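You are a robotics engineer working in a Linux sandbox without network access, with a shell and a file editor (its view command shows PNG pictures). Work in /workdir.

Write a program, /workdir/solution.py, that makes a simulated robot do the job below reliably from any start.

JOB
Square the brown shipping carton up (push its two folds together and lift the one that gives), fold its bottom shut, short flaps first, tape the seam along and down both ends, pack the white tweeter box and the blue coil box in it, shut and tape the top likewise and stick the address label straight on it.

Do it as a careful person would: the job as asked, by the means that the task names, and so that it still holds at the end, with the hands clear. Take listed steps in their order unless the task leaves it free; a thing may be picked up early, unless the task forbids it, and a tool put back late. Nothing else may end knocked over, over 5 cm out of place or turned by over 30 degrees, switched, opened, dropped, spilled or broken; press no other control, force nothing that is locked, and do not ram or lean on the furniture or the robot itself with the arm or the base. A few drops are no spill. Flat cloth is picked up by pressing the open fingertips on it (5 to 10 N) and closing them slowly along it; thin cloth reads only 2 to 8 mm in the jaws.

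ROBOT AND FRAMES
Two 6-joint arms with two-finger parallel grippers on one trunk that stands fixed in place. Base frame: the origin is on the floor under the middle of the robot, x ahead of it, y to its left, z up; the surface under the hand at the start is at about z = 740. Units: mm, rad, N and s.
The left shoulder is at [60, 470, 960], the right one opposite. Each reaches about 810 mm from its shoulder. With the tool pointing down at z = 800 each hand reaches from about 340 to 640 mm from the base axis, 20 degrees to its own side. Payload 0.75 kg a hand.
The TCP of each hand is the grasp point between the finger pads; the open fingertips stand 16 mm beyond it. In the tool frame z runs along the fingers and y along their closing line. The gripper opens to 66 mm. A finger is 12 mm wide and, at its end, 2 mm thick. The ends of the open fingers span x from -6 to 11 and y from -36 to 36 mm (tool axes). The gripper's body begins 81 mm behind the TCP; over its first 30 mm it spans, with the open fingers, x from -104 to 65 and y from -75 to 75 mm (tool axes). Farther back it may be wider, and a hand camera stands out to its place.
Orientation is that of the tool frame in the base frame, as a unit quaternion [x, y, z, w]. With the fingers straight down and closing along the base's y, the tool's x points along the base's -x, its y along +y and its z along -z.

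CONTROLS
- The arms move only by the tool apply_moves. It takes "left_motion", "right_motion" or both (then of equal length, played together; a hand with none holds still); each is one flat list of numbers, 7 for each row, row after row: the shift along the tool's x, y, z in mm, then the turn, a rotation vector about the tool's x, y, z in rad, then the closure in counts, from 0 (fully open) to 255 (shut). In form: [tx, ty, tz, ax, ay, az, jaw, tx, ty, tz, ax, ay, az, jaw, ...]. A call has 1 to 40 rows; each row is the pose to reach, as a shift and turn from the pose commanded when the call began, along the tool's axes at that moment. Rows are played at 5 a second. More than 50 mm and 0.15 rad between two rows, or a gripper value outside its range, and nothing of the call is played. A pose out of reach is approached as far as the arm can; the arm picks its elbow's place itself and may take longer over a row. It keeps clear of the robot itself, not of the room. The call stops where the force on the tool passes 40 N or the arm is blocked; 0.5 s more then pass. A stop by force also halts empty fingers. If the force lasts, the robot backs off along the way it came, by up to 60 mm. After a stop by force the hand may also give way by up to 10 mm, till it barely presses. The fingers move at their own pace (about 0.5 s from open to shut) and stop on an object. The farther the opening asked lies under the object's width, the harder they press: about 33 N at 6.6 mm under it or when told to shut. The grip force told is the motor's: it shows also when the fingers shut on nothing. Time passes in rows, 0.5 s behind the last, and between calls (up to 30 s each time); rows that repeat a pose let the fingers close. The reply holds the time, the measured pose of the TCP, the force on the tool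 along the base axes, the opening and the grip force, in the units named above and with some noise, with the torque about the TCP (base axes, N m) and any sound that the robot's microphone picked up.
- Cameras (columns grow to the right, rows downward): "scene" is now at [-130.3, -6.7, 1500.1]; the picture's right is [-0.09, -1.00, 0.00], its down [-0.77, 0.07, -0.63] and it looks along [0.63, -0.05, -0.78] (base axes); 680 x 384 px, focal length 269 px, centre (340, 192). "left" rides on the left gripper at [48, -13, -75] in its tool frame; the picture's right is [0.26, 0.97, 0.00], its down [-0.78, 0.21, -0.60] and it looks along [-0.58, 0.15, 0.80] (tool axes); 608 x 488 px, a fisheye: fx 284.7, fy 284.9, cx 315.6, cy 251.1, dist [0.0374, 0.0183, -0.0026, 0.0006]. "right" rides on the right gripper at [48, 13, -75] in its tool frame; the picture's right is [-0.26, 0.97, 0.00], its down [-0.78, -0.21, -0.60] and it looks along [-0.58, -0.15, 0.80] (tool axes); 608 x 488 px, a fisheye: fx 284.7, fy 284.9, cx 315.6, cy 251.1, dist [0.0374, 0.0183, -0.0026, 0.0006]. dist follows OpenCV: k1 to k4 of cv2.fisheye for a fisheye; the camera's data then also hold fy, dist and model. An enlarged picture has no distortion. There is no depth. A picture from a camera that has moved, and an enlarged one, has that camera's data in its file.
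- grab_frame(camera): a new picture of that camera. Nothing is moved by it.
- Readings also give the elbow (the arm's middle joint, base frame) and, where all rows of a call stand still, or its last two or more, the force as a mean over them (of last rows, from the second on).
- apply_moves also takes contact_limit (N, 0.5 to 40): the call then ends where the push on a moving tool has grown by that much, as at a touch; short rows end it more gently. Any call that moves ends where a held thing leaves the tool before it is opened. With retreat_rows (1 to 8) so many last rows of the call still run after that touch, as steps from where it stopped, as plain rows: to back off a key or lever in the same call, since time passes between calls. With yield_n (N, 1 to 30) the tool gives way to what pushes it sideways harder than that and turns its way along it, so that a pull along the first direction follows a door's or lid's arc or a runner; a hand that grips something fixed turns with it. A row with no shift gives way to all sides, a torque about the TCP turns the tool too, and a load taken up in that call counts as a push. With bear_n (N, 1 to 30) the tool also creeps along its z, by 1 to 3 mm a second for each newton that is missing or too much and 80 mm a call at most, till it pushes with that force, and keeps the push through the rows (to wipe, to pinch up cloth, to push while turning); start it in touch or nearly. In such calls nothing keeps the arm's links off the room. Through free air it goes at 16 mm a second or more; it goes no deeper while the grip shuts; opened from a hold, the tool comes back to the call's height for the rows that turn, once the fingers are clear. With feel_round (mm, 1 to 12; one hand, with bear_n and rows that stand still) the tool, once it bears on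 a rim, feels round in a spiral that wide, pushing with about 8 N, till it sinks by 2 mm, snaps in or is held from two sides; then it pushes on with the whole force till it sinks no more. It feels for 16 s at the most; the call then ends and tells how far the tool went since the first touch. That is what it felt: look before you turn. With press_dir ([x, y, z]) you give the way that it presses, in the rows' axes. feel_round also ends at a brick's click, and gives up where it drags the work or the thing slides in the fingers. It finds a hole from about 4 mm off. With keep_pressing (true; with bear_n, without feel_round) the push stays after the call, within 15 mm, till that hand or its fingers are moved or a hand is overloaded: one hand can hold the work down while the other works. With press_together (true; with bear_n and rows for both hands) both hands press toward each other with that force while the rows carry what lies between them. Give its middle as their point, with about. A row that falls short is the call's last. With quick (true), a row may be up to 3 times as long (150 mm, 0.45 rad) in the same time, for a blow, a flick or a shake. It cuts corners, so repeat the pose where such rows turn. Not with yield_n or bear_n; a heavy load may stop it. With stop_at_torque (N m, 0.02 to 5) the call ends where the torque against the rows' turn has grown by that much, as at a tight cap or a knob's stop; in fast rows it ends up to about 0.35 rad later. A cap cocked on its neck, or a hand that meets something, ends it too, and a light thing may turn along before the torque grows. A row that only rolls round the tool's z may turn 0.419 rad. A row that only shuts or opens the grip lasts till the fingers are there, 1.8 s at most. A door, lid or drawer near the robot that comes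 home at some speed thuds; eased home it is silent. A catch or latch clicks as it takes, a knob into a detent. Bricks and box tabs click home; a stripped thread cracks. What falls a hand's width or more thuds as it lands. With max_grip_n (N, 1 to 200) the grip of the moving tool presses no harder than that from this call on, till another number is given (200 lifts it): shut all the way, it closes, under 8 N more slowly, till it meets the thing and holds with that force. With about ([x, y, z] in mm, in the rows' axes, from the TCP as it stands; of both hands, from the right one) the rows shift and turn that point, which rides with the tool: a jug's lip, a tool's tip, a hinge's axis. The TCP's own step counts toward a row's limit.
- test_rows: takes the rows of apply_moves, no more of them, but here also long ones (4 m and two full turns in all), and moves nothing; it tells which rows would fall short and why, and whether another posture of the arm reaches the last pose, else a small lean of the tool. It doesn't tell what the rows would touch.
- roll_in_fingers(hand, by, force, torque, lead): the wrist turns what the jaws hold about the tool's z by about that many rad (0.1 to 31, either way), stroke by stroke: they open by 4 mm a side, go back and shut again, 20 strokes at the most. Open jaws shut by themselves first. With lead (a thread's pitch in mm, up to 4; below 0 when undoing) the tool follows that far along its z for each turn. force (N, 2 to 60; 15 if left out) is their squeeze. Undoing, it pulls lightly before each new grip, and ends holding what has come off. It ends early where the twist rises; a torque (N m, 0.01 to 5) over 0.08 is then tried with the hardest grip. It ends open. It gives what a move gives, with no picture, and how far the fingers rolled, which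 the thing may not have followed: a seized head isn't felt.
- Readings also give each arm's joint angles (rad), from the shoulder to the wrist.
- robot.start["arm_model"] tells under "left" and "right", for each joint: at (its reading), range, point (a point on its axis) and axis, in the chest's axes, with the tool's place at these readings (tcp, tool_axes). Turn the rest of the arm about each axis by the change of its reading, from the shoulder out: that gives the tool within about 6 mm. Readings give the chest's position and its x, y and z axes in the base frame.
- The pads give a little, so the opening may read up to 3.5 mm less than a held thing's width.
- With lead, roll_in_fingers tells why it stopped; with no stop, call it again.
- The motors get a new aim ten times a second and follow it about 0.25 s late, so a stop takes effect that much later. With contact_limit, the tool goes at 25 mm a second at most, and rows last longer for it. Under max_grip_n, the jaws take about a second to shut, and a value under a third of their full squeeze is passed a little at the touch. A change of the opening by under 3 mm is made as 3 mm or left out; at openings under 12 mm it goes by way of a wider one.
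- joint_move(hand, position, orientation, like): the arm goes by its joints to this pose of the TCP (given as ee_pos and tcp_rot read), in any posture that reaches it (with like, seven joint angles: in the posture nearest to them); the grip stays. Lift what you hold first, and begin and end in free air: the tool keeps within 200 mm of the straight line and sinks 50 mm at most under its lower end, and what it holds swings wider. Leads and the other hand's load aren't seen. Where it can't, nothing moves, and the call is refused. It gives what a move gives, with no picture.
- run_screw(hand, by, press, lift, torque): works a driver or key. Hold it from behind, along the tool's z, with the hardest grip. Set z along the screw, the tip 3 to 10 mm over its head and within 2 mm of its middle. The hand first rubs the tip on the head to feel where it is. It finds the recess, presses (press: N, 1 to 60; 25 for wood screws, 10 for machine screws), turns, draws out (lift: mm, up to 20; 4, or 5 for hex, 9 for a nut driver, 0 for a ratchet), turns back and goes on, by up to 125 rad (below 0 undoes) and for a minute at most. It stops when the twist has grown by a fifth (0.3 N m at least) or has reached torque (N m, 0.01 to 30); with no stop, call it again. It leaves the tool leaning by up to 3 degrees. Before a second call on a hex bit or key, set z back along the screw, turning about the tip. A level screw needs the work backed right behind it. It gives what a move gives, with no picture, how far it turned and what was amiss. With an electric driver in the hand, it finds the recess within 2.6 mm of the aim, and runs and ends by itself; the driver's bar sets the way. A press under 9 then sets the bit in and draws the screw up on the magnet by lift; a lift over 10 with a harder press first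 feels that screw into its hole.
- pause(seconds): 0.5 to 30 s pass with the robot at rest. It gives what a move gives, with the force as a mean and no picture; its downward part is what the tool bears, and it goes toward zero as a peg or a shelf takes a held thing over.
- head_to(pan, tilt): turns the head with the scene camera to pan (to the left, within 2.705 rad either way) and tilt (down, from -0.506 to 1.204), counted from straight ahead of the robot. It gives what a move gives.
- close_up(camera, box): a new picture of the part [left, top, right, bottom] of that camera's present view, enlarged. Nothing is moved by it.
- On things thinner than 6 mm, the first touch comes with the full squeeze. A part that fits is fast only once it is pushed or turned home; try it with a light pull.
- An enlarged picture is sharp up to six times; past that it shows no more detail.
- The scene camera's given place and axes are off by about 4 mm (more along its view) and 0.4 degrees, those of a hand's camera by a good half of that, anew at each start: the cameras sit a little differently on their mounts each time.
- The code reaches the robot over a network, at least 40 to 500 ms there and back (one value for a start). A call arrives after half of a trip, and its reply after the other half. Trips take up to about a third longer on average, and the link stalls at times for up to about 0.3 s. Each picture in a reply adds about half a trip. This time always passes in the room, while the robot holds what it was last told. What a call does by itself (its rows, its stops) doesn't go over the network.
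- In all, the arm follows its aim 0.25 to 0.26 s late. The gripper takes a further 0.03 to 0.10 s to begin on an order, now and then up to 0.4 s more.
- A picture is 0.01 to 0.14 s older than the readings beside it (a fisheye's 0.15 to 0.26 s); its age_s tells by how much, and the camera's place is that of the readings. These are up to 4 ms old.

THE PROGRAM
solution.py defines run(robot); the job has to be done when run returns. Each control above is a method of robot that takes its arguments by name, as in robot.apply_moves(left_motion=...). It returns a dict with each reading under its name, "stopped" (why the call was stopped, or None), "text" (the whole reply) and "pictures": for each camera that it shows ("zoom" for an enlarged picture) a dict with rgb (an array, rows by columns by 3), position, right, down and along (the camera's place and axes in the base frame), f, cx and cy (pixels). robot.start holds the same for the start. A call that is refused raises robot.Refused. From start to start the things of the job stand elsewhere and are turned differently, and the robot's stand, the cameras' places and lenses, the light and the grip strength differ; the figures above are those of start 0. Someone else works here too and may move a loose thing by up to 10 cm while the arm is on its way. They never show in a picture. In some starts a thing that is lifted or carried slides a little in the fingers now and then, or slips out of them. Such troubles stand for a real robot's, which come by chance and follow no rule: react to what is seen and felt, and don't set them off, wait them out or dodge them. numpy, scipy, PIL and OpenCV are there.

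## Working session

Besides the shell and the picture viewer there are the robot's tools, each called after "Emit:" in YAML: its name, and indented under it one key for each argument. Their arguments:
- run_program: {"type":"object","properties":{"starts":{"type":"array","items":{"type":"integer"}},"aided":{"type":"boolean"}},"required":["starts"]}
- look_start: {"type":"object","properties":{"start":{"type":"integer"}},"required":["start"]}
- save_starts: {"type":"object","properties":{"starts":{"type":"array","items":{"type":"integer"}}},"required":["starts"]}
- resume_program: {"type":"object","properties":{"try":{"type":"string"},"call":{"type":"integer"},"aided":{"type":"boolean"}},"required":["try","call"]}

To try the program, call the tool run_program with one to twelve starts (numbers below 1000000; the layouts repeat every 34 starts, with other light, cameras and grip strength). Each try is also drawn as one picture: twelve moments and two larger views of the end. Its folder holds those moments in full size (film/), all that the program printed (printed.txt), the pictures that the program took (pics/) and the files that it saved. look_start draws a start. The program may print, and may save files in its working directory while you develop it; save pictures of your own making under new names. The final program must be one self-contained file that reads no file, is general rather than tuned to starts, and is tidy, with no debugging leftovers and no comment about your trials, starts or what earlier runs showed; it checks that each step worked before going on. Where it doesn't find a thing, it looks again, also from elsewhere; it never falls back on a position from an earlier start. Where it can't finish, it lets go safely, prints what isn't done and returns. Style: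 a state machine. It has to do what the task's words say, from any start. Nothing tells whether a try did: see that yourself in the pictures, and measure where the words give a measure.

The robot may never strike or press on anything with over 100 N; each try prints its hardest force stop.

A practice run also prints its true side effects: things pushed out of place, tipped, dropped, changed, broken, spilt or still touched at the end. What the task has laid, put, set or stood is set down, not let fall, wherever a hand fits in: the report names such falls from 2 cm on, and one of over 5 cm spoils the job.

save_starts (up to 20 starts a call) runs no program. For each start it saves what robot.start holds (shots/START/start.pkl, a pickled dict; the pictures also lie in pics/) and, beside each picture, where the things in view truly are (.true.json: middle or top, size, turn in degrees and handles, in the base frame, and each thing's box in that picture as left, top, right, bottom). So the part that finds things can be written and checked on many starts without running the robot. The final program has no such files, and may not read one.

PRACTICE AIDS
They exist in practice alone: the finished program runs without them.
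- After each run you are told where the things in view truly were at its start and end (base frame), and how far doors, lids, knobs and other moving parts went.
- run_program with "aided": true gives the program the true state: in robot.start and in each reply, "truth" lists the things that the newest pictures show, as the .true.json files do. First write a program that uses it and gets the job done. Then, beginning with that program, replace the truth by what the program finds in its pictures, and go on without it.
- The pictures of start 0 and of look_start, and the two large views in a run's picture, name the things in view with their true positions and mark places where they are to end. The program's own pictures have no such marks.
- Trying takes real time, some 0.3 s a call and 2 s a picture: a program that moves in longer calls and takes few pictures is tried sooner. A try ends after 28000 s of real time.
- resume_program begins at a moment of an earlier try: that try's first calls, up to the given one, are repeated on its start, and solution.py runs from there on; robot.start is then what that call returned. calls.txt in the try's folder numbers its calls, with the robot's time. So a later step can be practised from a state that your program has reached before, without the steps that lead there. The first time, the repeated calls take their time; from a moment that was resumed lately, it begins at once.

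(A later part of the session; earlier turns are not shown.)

View /workdir/scratch/m.png

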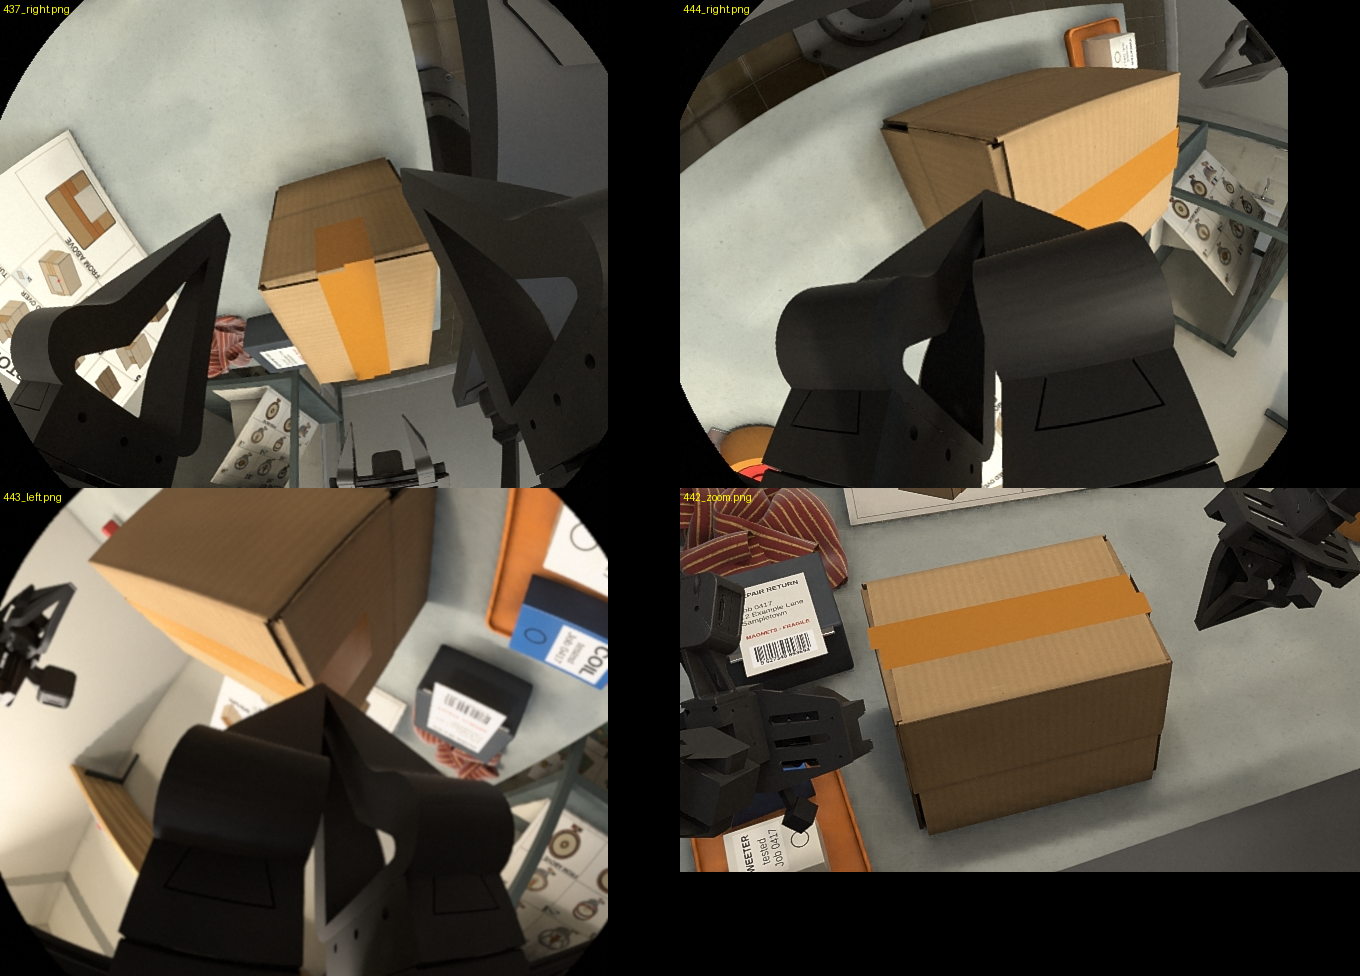

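```bash
cd /workdir; cat src/c_things.py; sed -n '/^class Fit/,/^def search/p' src/b_vision.py | head -120
```

```text
# ---------------------------------------------------------------- the things of the job
# Each model turns [x, y, yaw, ...] into solids.

LENGTH, WIDTH, WALL, FLAP, CARD = 220.0, 150.0, 101.0, 74.0, 3.5
LONG_HINGE, SHORT_HINGE = 52.0, 48.0            # from the middle of the walls
SPRUNG = 53.0                                   # the angle that a folded long flap springs back to
FLAT_LENGTH, FLAT_WIDTH = 370.0, 252.5
BOXES = {'white': (56.0, 75.0, 48.0), 'blue': (50.0, 85.0, 40.0)}
TRAY, TRAY_FLOOR = (190.0, 140.0, 13.0), TABLE + 5
LABEL, FEEDER_TOP = (115.0, 76.5), TABLE + 75
HANDLE = vec(-234.5, 33.5, 0)                   # in the gun's axes: from the roller, x along the handle
GUN_RESTS = [(0, 0), (180, 0), (-90, -20.6), (-90, 49.4)]       # roll and pitch: on either side, or upright on the tape


def placed(values, z, parts):
    axes = turn(Z, values[2])
    return [Solid(at(values, z) + axes @ vec(*offset), axes, shape, colour) for offset, shape, colour in parts]


def flat_carton(values):
    """About its middle; the yaw points from the short top panel to the long one."""
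    return placed(values, TABLE, [((-75, 0, 1.75), block(218, FLAT_WIDTH, CARD), 'card'),
                                  ((75, 0, 10.5), block(219, FLAT_WIDTH, CARD), 'card'),
                                  ((0.5, 0, 5.5), block(FLAT_LENGTH - 1, 245, 5), 'card')])


def tube(middle, axes, shear, upper, lower):
    """The opened carton: x runs along the long walls, z along the tube. The flaps at its two ends are folded
    inward by the angles in `upper` and `lower`, in the order -x, +x, -y, +y."""
    across = heading(shear)
    solids = []
    for k, (offset, along, length, hinge) in enumerate([
            (-X * LENGTH / 2, -across, WIDTH, SHORT_HINGE), (X * LENGTH / 2, across, WIDTH, SHORT_HINGE),
            (-across * WIDTH / 2, X, LENGTH, LONG_HINGE), (across * WIDTH / 2, -X, LENGTH, LONG_HINGE)]):
        out = np.cross(along, Z)
        wall = np.stack([along, -out, Z], 1)
        solids.append(Solid(middle + axes @ (offset + out * CARD / 2), axes @ wall, block(length + 3, CARD, WALL), 'card'))
        for end, angle in ((1, upper[k]), (-1, lower[k])):
            flap = wall @ turn(X, -end * angle)
            place = offset + Z * end * hinge + flap @ vec(0, -CARD / 2, end * FLAP / 2)
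            solids.append(Solid(middle + axes @ place, axes @ flap, block(length - 4, CARD, FLAP), 'card'))
    return solids


def lying_carton(values, shut=False):
    """About the long wall that it lies on: [x, y, yaw, shear]. Its far end may be shut."""
    middle = Frame(values)(WIDTH / 2 * cos(values[3]), 0, CARD + WIDTH / 2 * sin(values[3]))
    return tube(middle, turn(Z, values[2]) @ turn(X, 90), values[3], [0] * 4, [90 * shut] * 4)


def wall_middle(on_flaps):
    return TABLE + LONG_HINGE + (FLAP if on_flaps else 0.3)


def standing_carton(values, on_flaps):
    """On its top flaps or on its shut bottom: [x, y, yaw, four upper flap angles]."""
    return tube(at(values, wall_middle(on_flaps)), turn(Z, values[2]), 90, values[3:7], [90 * (not on_flaps)] * 4)


def shut_carton(values):
    return standing_carton([*values, 90, 90, 90, 90], False)


def tray(values):
    rim = tuple((x * (TRAY[0] / 2 - 13) + 13 * cos(a + b), y * (TRAY[1] / 2 - 13) + 13 * sin(a + b))
                for a, x, y in ((0, 1, 1), (90, -1, 1), (180, -1, -1), (270, 1, -1)) for b in (0, 45, 90))
    return placed(values, TABLE, [((0, 0, 8), prism(rim, 5), 'orange')])


def box(name, values, floor=TRAY_FLOOR):
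    width, length, height = BOXES[name]
    top = (0, block(width, length, 1)) if name == 'white' else (12.3, block(43, 45, 1))
    return placed(values, floor, [((0, 0, height / 2 - 0.5), block(width, length, height - 1), name),
                                  ((0, top[0], height - 0.5), top[1], 'bright')])


def feeder(values):
    """About the label's middle; the yaw points from the label's free end into the feeder."""
    return placed(values, TABLE, [((30, 0, 36), block(108, 118, 72), 'dark'), ((0, 0, 75), block(*LABEL, 0.5), 'bright')])


def label(middle, axes):
    return [Solid(middle, axes, block(*LABEL, 0.5), 'white')]


def stuck_label(values):
    return label(at(values, wall_middle(False) + LONG_HINGE + CARD), turn(Z, values[2]))


def gun(roller, axes):
    """The tape gun about its roller; z points to the side that is up as it lies."""
    plate = prism(((6, 2), (-75, 72), (-180, 72), (-180, 18), (-5, -6)), 3)
    parts = [((-105.5, 59, 1.5), drum(53.7, 47), 'orange'), (HANDLE + X * 3, block(124, 21, 31), 'red'),
             ((0, 0, -27.5), plate, None), ((0, 0, 0), drum(12, 52), None), ((-105.5, 59, 27), block(14, 14, 4), None)]
    return [Solid(roller + axes @ vec(*offset), axes, shape, colour) for offset, shape, colour in parts]


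def resting_gun(values):
    """About the middle of its handle: [x, y, yaw], and after a fall also its roll and pitch."""
    roll, pitch = values[3:] if len(values) > 3 else (0, 0)
    axes = turn(Z, values[2]) @ turn(Y, pitch) @ turn(X, roll)
    lowest = min(corners(solid)[:, 2].min() for solid in gun(-axes @ HANDLE, axes) if solid.colour != 'red')
    return gun(at(values, TABLE - lowest) - axes @ HANDLE, axes)
class Fit(namedtuple('Fit', 'values share count')):
    """Fitted values, with the share and the count of the contour points that lie on edges."""

    @property
    def sure(self):
        return self.share > 0.5 and self.count >= 20


def fit(model, guess, spread, others=(), reaches=(14, 8, 5, 4)):
    """Adjusts values till the contours of model(values) = (solids, pictures) lie on the pictures' edges."""
    guess, spread = np.array(guess, float), np.array(spread, float)
    values = guess.copy()
    for reach in reaches:
        solids, pictures = model(values)
        found, visible = [], 0
        for i, picture in enumerate(pictures):
            line = outline(picture, solids, others)
            if len(line.owners):
                offset, good, hidden = edges_near(picture, line, reach)
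                visible += (good | ~hidden).sum()
                targets = line.pixels + line.normals * offset[:, None]
                found.append((i, line.owners[good], line.points[good], line.normals[good], targets[good]))

        def misses(trial):
            solids, pictures = model(trial)
            return np.concatenate([((project(pictures[i], carried(solids, owners, points)) - targets) * normals).sum(1)
                                   for i, owners, points, normals, targets in found] + [[]])

        miss = misses(values)
        if len(miss) < 8:
            return Fit(values, 0.0, 0)
        slopes = np.stack([(misses(values + step * 0.01) - miss) / 0.01 for step in np.diag(spread)], 1)
        change = np.zeros(len(values))
        for scale in (reach / 2, reach / 3, max(1, reach / 5), max(0.8, reach / 8)):
            weight = 0.25 / (1 + ((miss + slopes @ change) / scale) ** 2) ** 2
            change = -np.linalg.solve(slopes.T @ (slopes * weight[:, None]) + np.eye(len(values)),
                                      slopes.T @ (weight * miss) + (values - guess) / spread)
        values = values + change * spread
    count = int((np.abs(miss + slopes @ change) < 3).sum())
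    return Fit(values, count / visible, count)


def from_above(picture, colour, middle, half, cell):
    """A colour map as seen on the level plane through `middle`; rows run along x, columns along y."""
    line = np.arange(-half, half + 1) * cell
    grid = middle + np.stack(np.meshgrid(line, line, [0.0], indexing='ij'), -1).reshape(-1, 3)
    pixels = project(picture, grid)
    return (sample(picture, colour, pixels) * inside(picture, pixels)).reshape(len(line), -1).astype(np.float32)


def search(picture, model, guess, reach, turns, others=()):
```

```bash
cd /workdir; echo 64; grep -A22 'STATE push_open' runs/112_start64/log.txt | cut -c1-170 | head -40; echo 43; grep -A20 'STATE push_open' runs/112_start43/log.txt | cut -c1-170| head -36; echo 40;  grep -A16 'STATE push_open' runs/112_start40/log.txt | cut -c1-170| head -34
```

```text
64
STATE push_open 136 t=0
  see 137 carton 390,-338,-78 0.95/142 bw=178 lw=2 I 329,-274,819
  m 138 l 337,-134,828 lag -2,-0,-2 g0 F10,-19,-6
  m 139 r 425,-498,841 lag 1,-1,3 g66 F-11,3,0
  see 142 carton 390,-339,-78 0.76/246 bw=178 lw=2 C 373,-265,742 y-79 t0 I 329,-274,819
  m 143 l 342,-151,751 lag -0,-1,2 g0 F-8,15,9 r 424,-497,757 lag 0,1,0 g66 F0,-2,6
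  m 144 l 343,-152,750 lag 1,-1,1 g0 F3,-4,4
  m 145 l 341,-149,746 lag -1,2,-3 g0 F-5,10,5
  m 146 l 341,-150,749 lag -1,1,0 g0 F11,-19,-11
  adv 150 12.0 l 341,-152,742 lag -1,-2,5 F-6,10,9
  adv 156 15.772109497542676 r 423,-497,745 lag -1,1,4 F-7,1,18
  m 157 r 420,-496,748 lag -3,2,-4 g66 F8,-2,-10
  m 158 r 424,-497,754 lag 0,1,2 g66 F3,-2,-8
  m 159 r 424,-496,753 lag 1,2,1 g66 F-11,3,4
  m 160 r 426,-497,753 lag 2,1,1 g66 F-12,4,3
  m 161 r 422,-487,750 lag 1,-1,-3 g66 F12,-3,-6
  adv 169 24.0 r 424,-482,755 lag 7,-19,3 F15,-21,-6
  m 170 r 424,-480,783 lag 8,-24,3 g66 F16,-24,-4
STATE raise_fold 170 t=327
  m 171 r 405,-364,916 lag 13,-20,15 g66 F1,-20,12
  see 172 carton 381,-258,-77,85 0.13/18 bw=178 lw=2 C 369,-235,815 y-78 t42 I 315,-194,872
  m 173 l 346,-152,745 lag 1,-1,5 g9 F11,-15,-9 r 412,-369,924 lag 7,-5,8 g66 F-3,-6,-0
  m 174 l 338,-126,791 lag -2,-1,1 g12 F8,-14,-8 r 405,-371,978 lag 1,2,3 g66 F-0,0,-9
43
STATE push_open 118 t=0
  see 119 carton 390,-303,-80 0.99/148 bw=178 lw=2 I 330,-231,819
  m 120 l 346,-99,830 lag 1,-0,0 g0 F7,-17,-6
  m 121 r 420,-464,841 lag 2,0,3 g66 F-7,0,2
  see 124 carton 389,-300,-80 0.84/289 bw=178 lw=2 C 374,-223,742 y-80 t0 I 330,-231,819
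  m 125 l 348,-110,751 lag 1,0,2 g0 F-4,12,7 r 420,-459,759 lag 2,1,2 g66 F2,-1,5
  m 126 l 347,-111,750 lag 0,-0,1 g0 F-4,11,8 r 418,-458,757 lag 0,2,-0 g66 F-2,0,3
  m 127 r 419,-459,757 lag 1,1,0 g66 F-12,2,5
  m 128 l 347,-112,749 lag 0,-1,0 g0 F-4,9,7 r 418,-459,756 lag 0,1,-1 g66 F6,-1,4
  adv 131 9.0 l 348,-111,744 lag 1,-1,3 F-6,19,12
  adv 138 17.581052834573544 r 417,-460,744 lag -1,0,4 F-13,-0,19
  m 139 r 416,-460,746 lag -2,1,-4 g66 F8,-2,-10
  m 140 r 419,-461,753 lag 1,-0,2 g66 F-0,-1,-9
  m 141 r 418,-460,751 lag -0,0,-0 g66 F-14,2,5
  m 142 r 419,-449,750 lag 3,-0,-0 g66 F10,-3,-5
  adv 150 24.0 r 421,-444,755 lag 9,-19,4 F16,-20,-7
  m 151 r 419,-442,784 lag 8,-23,6 g66 F17,-23,-4
STATE raise_fold 151 t=274
  ! 152 stopped in row 18 (right hand): the force on the tool passed its limit at 40 N (the readings are from after th
  m 152 r 415,-412,897 lag 0,0,0 g66 F7,0,4
  m 153 l 361,-108,747 lag -1,-3,3 g12 F-3,4,8
40
STATE push_open 131 t=0
  see 132 carton 408,-336,-78 0.93/126 bw=178 lw=2 I 352,-268,819
  m 133 l 354,-133,831 lag -1,-1,1 g0 F11,-22,-6
  m 134 r 446,-495,837 lag 3,-1,-1 g66 F-13,2,-0
  see 137 carton 408,-333,-78 0.85/271 bw=178 lw=2 C 395,-257,742 y-76 t0 I 352,-268,819
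  m 138 l 360,-146,749 lag 1,-1,0 g0 F-9,21,8 r 446,-493,757 lag 3,-1,0 g66 F3,-2,5
  m 139 r 444,-490,757 lag 1,1,0 g66 F2,-1,4
  m 140 r 443,-491,757 lag 0,1,-0 g66 F2,-2,5
  m 141 l 359,-144,747 lag 0,1,-2 g0 F0,0,-7
  adv 142 3.0 l 360,-146,751 lag 1,-1,5 F-9,18,3
  adv 146 11.608731349436836 r 442,-491,747 lag -1,1,2 F-6,-1,12
  m 147 r 440,-490,750 lag -2,2,-4 g66 F12,-3,-8
  m 148 r 443,-491,756 lag 0,1,1 g66 F8,-1,-9
  m 149 r 442,-491,755 lag -1,1,1 g66 F1,0,5
  m 150 r 443,-491,754 lag 1,1,-0 g66 F-14,3,4
  m 151 r 441,-482,750 lag 0,-2,-4 g66 F14,-4,-7
  adv 167 None r 434,-439,757 lag 4,-6,3 F15,-5,-8
```

```bash
cd /workdir; for d in runs/10[6-9]_* runs/11[0-2]_*; do awk -v d=$(basename $d) '/^STATE raise_fold/{split(p2,a," "); split(p1,b," "); getline n1; getline n2; printf "%s | %s %s %s | %s %s %s | %s\n", d, a[3], a[5], a[7] " " a[8], b[4], b[6], b[8], substr(n2,7,42)} {p2=p1; p1=$0}' $d/log.txt; done
```

```text
106_start1 | 21.0 448,-427,756 6,-16,1 F16,-15,-8 | 447,-424,784 7,-19,3 F14,-16,-5 | 158 carton 401,-256,-73,101 0.97/111 bw=78
106_start1 | 6.0 335,-119,747 0,-1,4 F-8,16,6 | 408,-317,899 1,-2,5 F13,1,-3 | 194 carton 376,-227,-71,84 0.98/123 bw=96 
106_start14 | 21.0 365,-484,758 5,-15,2 F12,-24,-5 | 364,-480,787 5,-17,3 F11,-25,-2 | 133 carton 350,-257,-88,87 1.00/95 bw=94 l
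106_start15 | 24.0 387,-479,759 7,-15,4 F10,-20,-6 | 386,-475,786 6,-18,5 F9,-19,-5 | 158 carton 370,-255,-87,82 1.00/128 bw=98 
106_start19 | 27.0 425,-482,755 3,-19,0 F15,-18,-8 | 424,-475,781 3,-20,-0 F14,-18,-6 | 184 carton 411,-253,-87,83 1.00/128 bw=97 
106_start2 | 24.0 463,-467,755 4,-17,2 F15,-16,-7 | 462,-462,784 3,-19,5 F15,-15,-5 | 184 carton 450,-248,-86,86 0.77/97 bw=96 l
106_start24 | 21.0 498,-443,758 4,-16,2 F16,-10,-7 | 495,-439,786 3,-18,3 F20,-12,-5 | 197 carton 430,-229,-72,87 0.94/117 bw=93 
106_start25 | 30.0 337,-498,758 8,-18,3 F11,-25,-7 | 335,-491,786 6,-18,3 F12,-25,-2 | 155 carton 324,-277,-86,85 0.95/94 bw=94 l
106_start31 | 24.0 394,-482,759 5,-16,4 F16,-18,-6 | 394,-478,786 5,-19,4 F11,-20,-5 | 181 carton 363,-264,-83,85 0.96/118 bw=96 
106_start5 | 24.0 556,-399,761 7,-15,4 F28,-8,-6 | 553,-398,789 8,-20,6 F28,-8,-4 | 131 carton 429,-216,-55,85 0.94/117 bw=95 
108_start10 | 24.0 406,-482,757 3,-16,1 F8,-17,-6 | 406,-477,787 4,-18,4 F9,-17,-6 | 150 carton 399,-257,-89,82 0.94/116 bw=98 
108_start11 | 24.0 442,-479,757 5,-18,4 F18,-18,-6 | 441,-474,786 5,-20,5 F17,-17,-2 | 164 carton 401,-259,-79,85 0.92/119 bw=95 
108_start12 | 24.0 405,-463,757 8,-17,2 F14,-22,-5 | 402,-459,785 7,-20,3 F13,-22,-4 | 226 carton 361,-245,-80,85 0.86/91 bw=95 l
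108_start14 | 24.0 389,-483,758 4,-18,2 F7,-21,-9 | 389,-478,788 4,-20,4 F11,-24,-2 | 160 carton 374,-257,-86,86 1.00/125 bw=94 
108_start15 | 27.0 385,-474,759 7,-17,4 F11,-22,-7 | 384,-470,787 7,-19,5 F4,-21,-6 | 159 carton 366,-251,-87,83 1.00/127 bw=97 
108_start16 | 21.0 452,-454,758 5,-14,3 F16,-13,-7 | 451,-450,786 6,-17,4 F18,-13,-6 | 149 carton 388,-240,-72,85 0.99/101 bw=95 
108_start17 | 24.0 401,-478,753 3,-16,0 F12,-20,-7 | 401,-476,783 3,-21,3 F14,-22,-5 | 140 carton 399,-257,-88,85 0.85/82 bw=98 l
108_start18 | 27.0 358,-484,756 4,-18,1 F10,-26,-7 | 359,-479,786 5,-20,5 F8,-28,-2 | 162 carton 354,-257,-90,82 0.99/106 bw=98 
108_start19 | 27.0 442,-447,755 3,-17,1 F17,-16,-8 | 442,-443,783 4,-20,2 F13,-16,-6 | 171 carton 402,-232,-78,80 0.92/116 bw=101
108_start31 | 24.0 407,-462,759 6,-15,3 F15,-19,-6 | 405,-458,787 6,-18,5 F17,-22,-1 | 164 carton 368,-247,-79,80 0.97/120 bw=101
108_start6 | 21.0 439,-444,758 7,-16,3 F16,-15,-8 | 437,-440,785 6,-19,4 F14,-15,-5 | 176 carton 396,-223,-80,85 0.91/114 bw=95 
108_start7 | 21.0 460,-461,760 8,-15,4 F20,-15,-7 | 459,-456,789 8,-18,6 F19,-13,-5 | 159 carton 393,-246,-72,86 0.79/77 bw=94 l
112_start34 | 24.0 415,-479,758 6,-17,3 F18,-16,-6 | 413,-477,787 6,-21,5 F19,-23,-3 | 135 carton 361,-260,-75,84 0.98/99 bw=95 l
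112_start37 | 21.0 466,-474,762 6,-15,6 F19,-13,-6 | 464,-469,789 6,-17,6 F20,-13,-4 | 135 carton 387,-262,-69,85 0.97/120 bw=94 
112_start40 | 12.0 350,-100,744 2,-2,6 F-9,20,12 | 431,-431,756 4,-5,4 F15,-5,-7 | 190 carton 384,-217,-78,84 0.88/99 bw=99 l
112_start43 | 24.0 421,-444,755 9,-19,4 F16,-20,-7 | 419,-442,784 8,-23,6 F17,-23,-4 | 2 r 415,-412,897 lag 0,0,0 g66 F7,0,4
112_start43 | 9.0 323,-120,741 -1,-1,1 F-10,19,8 | 434,-443,752 5,-5,1 F14,-5,-8 | 177 carton 364,-227,-73,83 0.96/109 bw=96 
112_start54 | 24.0 386,-480,756 4,-16,0 F11,-22,-7 | 387,-475,786 5,-18,3 F7,-20,-5 | 162 carton 372,-256,-87,85 1.00/131 bw=95 
112_start55 | 21.0 402,-490,758 7,-16,4 F14,-19,-7 | 400,-486,787 6,-19,5 F14,-20,-4 | 164 carton 362,-267,-81,86 0.93/97 bw=94 l
112_start57 | 24.0 416,-478,758 4,-18,2 F17,-19,-7 | 415,-473,786 4,-19,4 F13,-19,-5 | 140 carton 383,-255,-82,85 0.99/128 bw=94 
112_start60 | 24.0 380,-483,757 4,-21,1 F10,-25,-7 | 383,-478,786 7,-23,4 F9,-25,-3 | 136 carton 373,-262,-88,86 1.00/124 bw=94 
112_start63 | 24.0 423,-469,758 8,-16,3 F15,-17,-6 | 421,-465,788 7,-18,6 F15,-19,-2 | 164 carton 371,-251,-78,85 0.98/126 bw=95 
112_start64 | 24.0 424,-482,755 7,-19,3 F15,-21,-6 | 424,-480,783 8,-24,3 F16,-24,-4 | 172 carton 381,-258,-77,85 0.13/18 bw=178 
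112_start64 | 12.0 336,-116,742 1,-2,5 F-6,13,8 | 418,-448,753 4,-5,1 F11,-7,-7 | 198 carton 369,-226,-78,84 0.98/120 bw=96 
112_start66 | 24.0 388,-478,758 7,-17,3 F12,-22,-6 | 387,-474,788 7,-19,6 F7,-21,-5 | 134 carton 361,-265,-85,88 0.99/107 bw=92 
112_start67 | 24.0 392,-477,754 7,-14,1 F14,-19,-9 | 390,-472,783 6,-17,3 F13,-18,-5 | 139 carton 373,-264,-86,88 0.98/124 bw=93 awk: fatal: cannot open file `runs/107_start4/log.txt' for reading: No such file or directory
```

```bash
cd /workdir; grep -A24 'STATE find_carton' runs/112_start64/log.txt | cut -c1-170 | head -26; grep -A8 'STATE find_carton' runs/112_start43/log.txt | cut -c1-170 | head -10;  grep -A8 'STATE find_carton' runs/112_start40/log.txt | cut -c1-170 | head -10
```

```text
STATE find_carton 174 t=337
  m 175 l 240,231,1026 lag 1,1,2 g12 F7,-11,2
  m 176 r 299,-741,1040 lag -1,-2,-4 g66 F-6,10,-7
  see 178 carton 384,-304,-78 0.81/177 bw=178 lw=2 C 366,-231,742 y-78 t0 I 323,-240,819
  see 179 carton 367,-230,-78,3 1.00/203  C 366,-231,742 y-78 t0 I 323,-240,819
  see 180 carton 333,-237,-77,72 0.44/72  C 366,-231,742 y-78 t0 I 323,-240,819
  see 181 carton 303,-255,-64,80 0.16/26  C 366,-231,742 y-78 t0 I 323,-240,819
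STATE take_fold 181 t=0
  see 182 carton 368,-229,-78,2 1.00/206  C 366,-231,742 y-78 t0 I 323,-240,819
  m 183 l 333,-101,829 lag 1,-2,-1 g0 F-6,11,4
  m 184 r 420,-463,845 lag 2,-1,2 g66 F1,-2,5
  see 187 carton 367,-229,-78,2 1.00/314 bw=178 lw=2 C 366,-231,742 y-78 t0 I 323,-240,819
  m 188 l 335,-115,750 lag 0,-0,1 g0 F-8,14,6 r 419,-460,763 lag 1,1,2 g66 F3,-1,6
  m 189 r 419,-460,761 lag 1,1,-1 g66 F4,-1,5
  m 190 r 416,-460,761 lag -2,2,-0 g66 F11,-1,-9
  m 191 l 335,-117,750 lag 0,-2,1 g0 F1,-3,4 r 420,-460,764 lag 2,1,2 g66 F-2,2,-8
  adv 195 12.0 l 336,-116,742 lag 1,-2,5 F-6,13,8
  m 196 r 418,-448,753 lag 4,-5,1 g66 F11,-7,-7
STATE raise_fold 196 t=381
  m 197 r 389,-318,902 lag 3,-3,2 g66 F0,-2,-7
  see 198 carton 369,-226,-78,84 0.98/120 bw=96 lw=84 rw=84 C 366,-229,744 y-78 t0 I 322,-237,821
STATE overbend 198 t=0
  adv 203 10 r 392,-317,900 lag 5,-2,9 F4,-4,25
  m 204 l 331,-106,745 lag -2,-2,-0 g0 F8,-16,-9
  m 205 l 241,230,1026 lag 1,0,2 g0 F6,-11,2
STATE find_carton 154 t=281
  m 155 l 241,229,1016 lag 1,-1,-8 g12 F6,-10,2
  m 156 r 301,-741,1041 lag 1,-1,-3 g66 F1,0,-7
  see 158 carton 387,-304,-72 0.85/181 bw=178 lw=2 C 360,-226,742 y-72 t0 I 317,-240,818
  see 159 carton 364,-231,-73,2 1.00/200  C 360,-226,742 y-72 t0 I 317,-240,818
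  see 160 carton 332,-241,-72,76 0.43/71  C 360,-226,742 y-72 t0 I 317,-240,818
  see 161 carton 310,-252,-70,78 0.50/80  C 360,-226,742 y-72 t0 I 317,-240,818
STATE take_fold 161 t=0
  see 162 carton 364,-231,-72,2 0.99/199  C 360,-226,742 y-72 t0 I 317,-240,818
STATE find_carton 169 t=299
  m 170 l 239,229,1025 lag -1,-1,1 g12 F8,-12,4
  m 171 r 300,-744,1043 lag -1,-4,-1 g66 F2,-1,-8
  see 173 carton 396,-285,-78 0.85/167 bw=178 lw=2 C 384,-210,742 y-77 t0 I 341,-220,818
  see 174 carton 382,-214,-78,2 0.99/205  C 384,-210,742 y-77 t0 I 341,-220,818
  see 175 carton 342,-223,-78,72 0.45/69  C 384,-210,742 y-77 t0 I 341,-220,818
  see 176 carton 321,-233,-74,75 0.45/66  C 384,-210,742 y-77 t0 I 341,-220,818
STATE take_fold 176 t=0
  see 177 carton 383,-215,-78,1 0.98/174  C 384,-210,742 y-77 t0 I 341,-220,818
```

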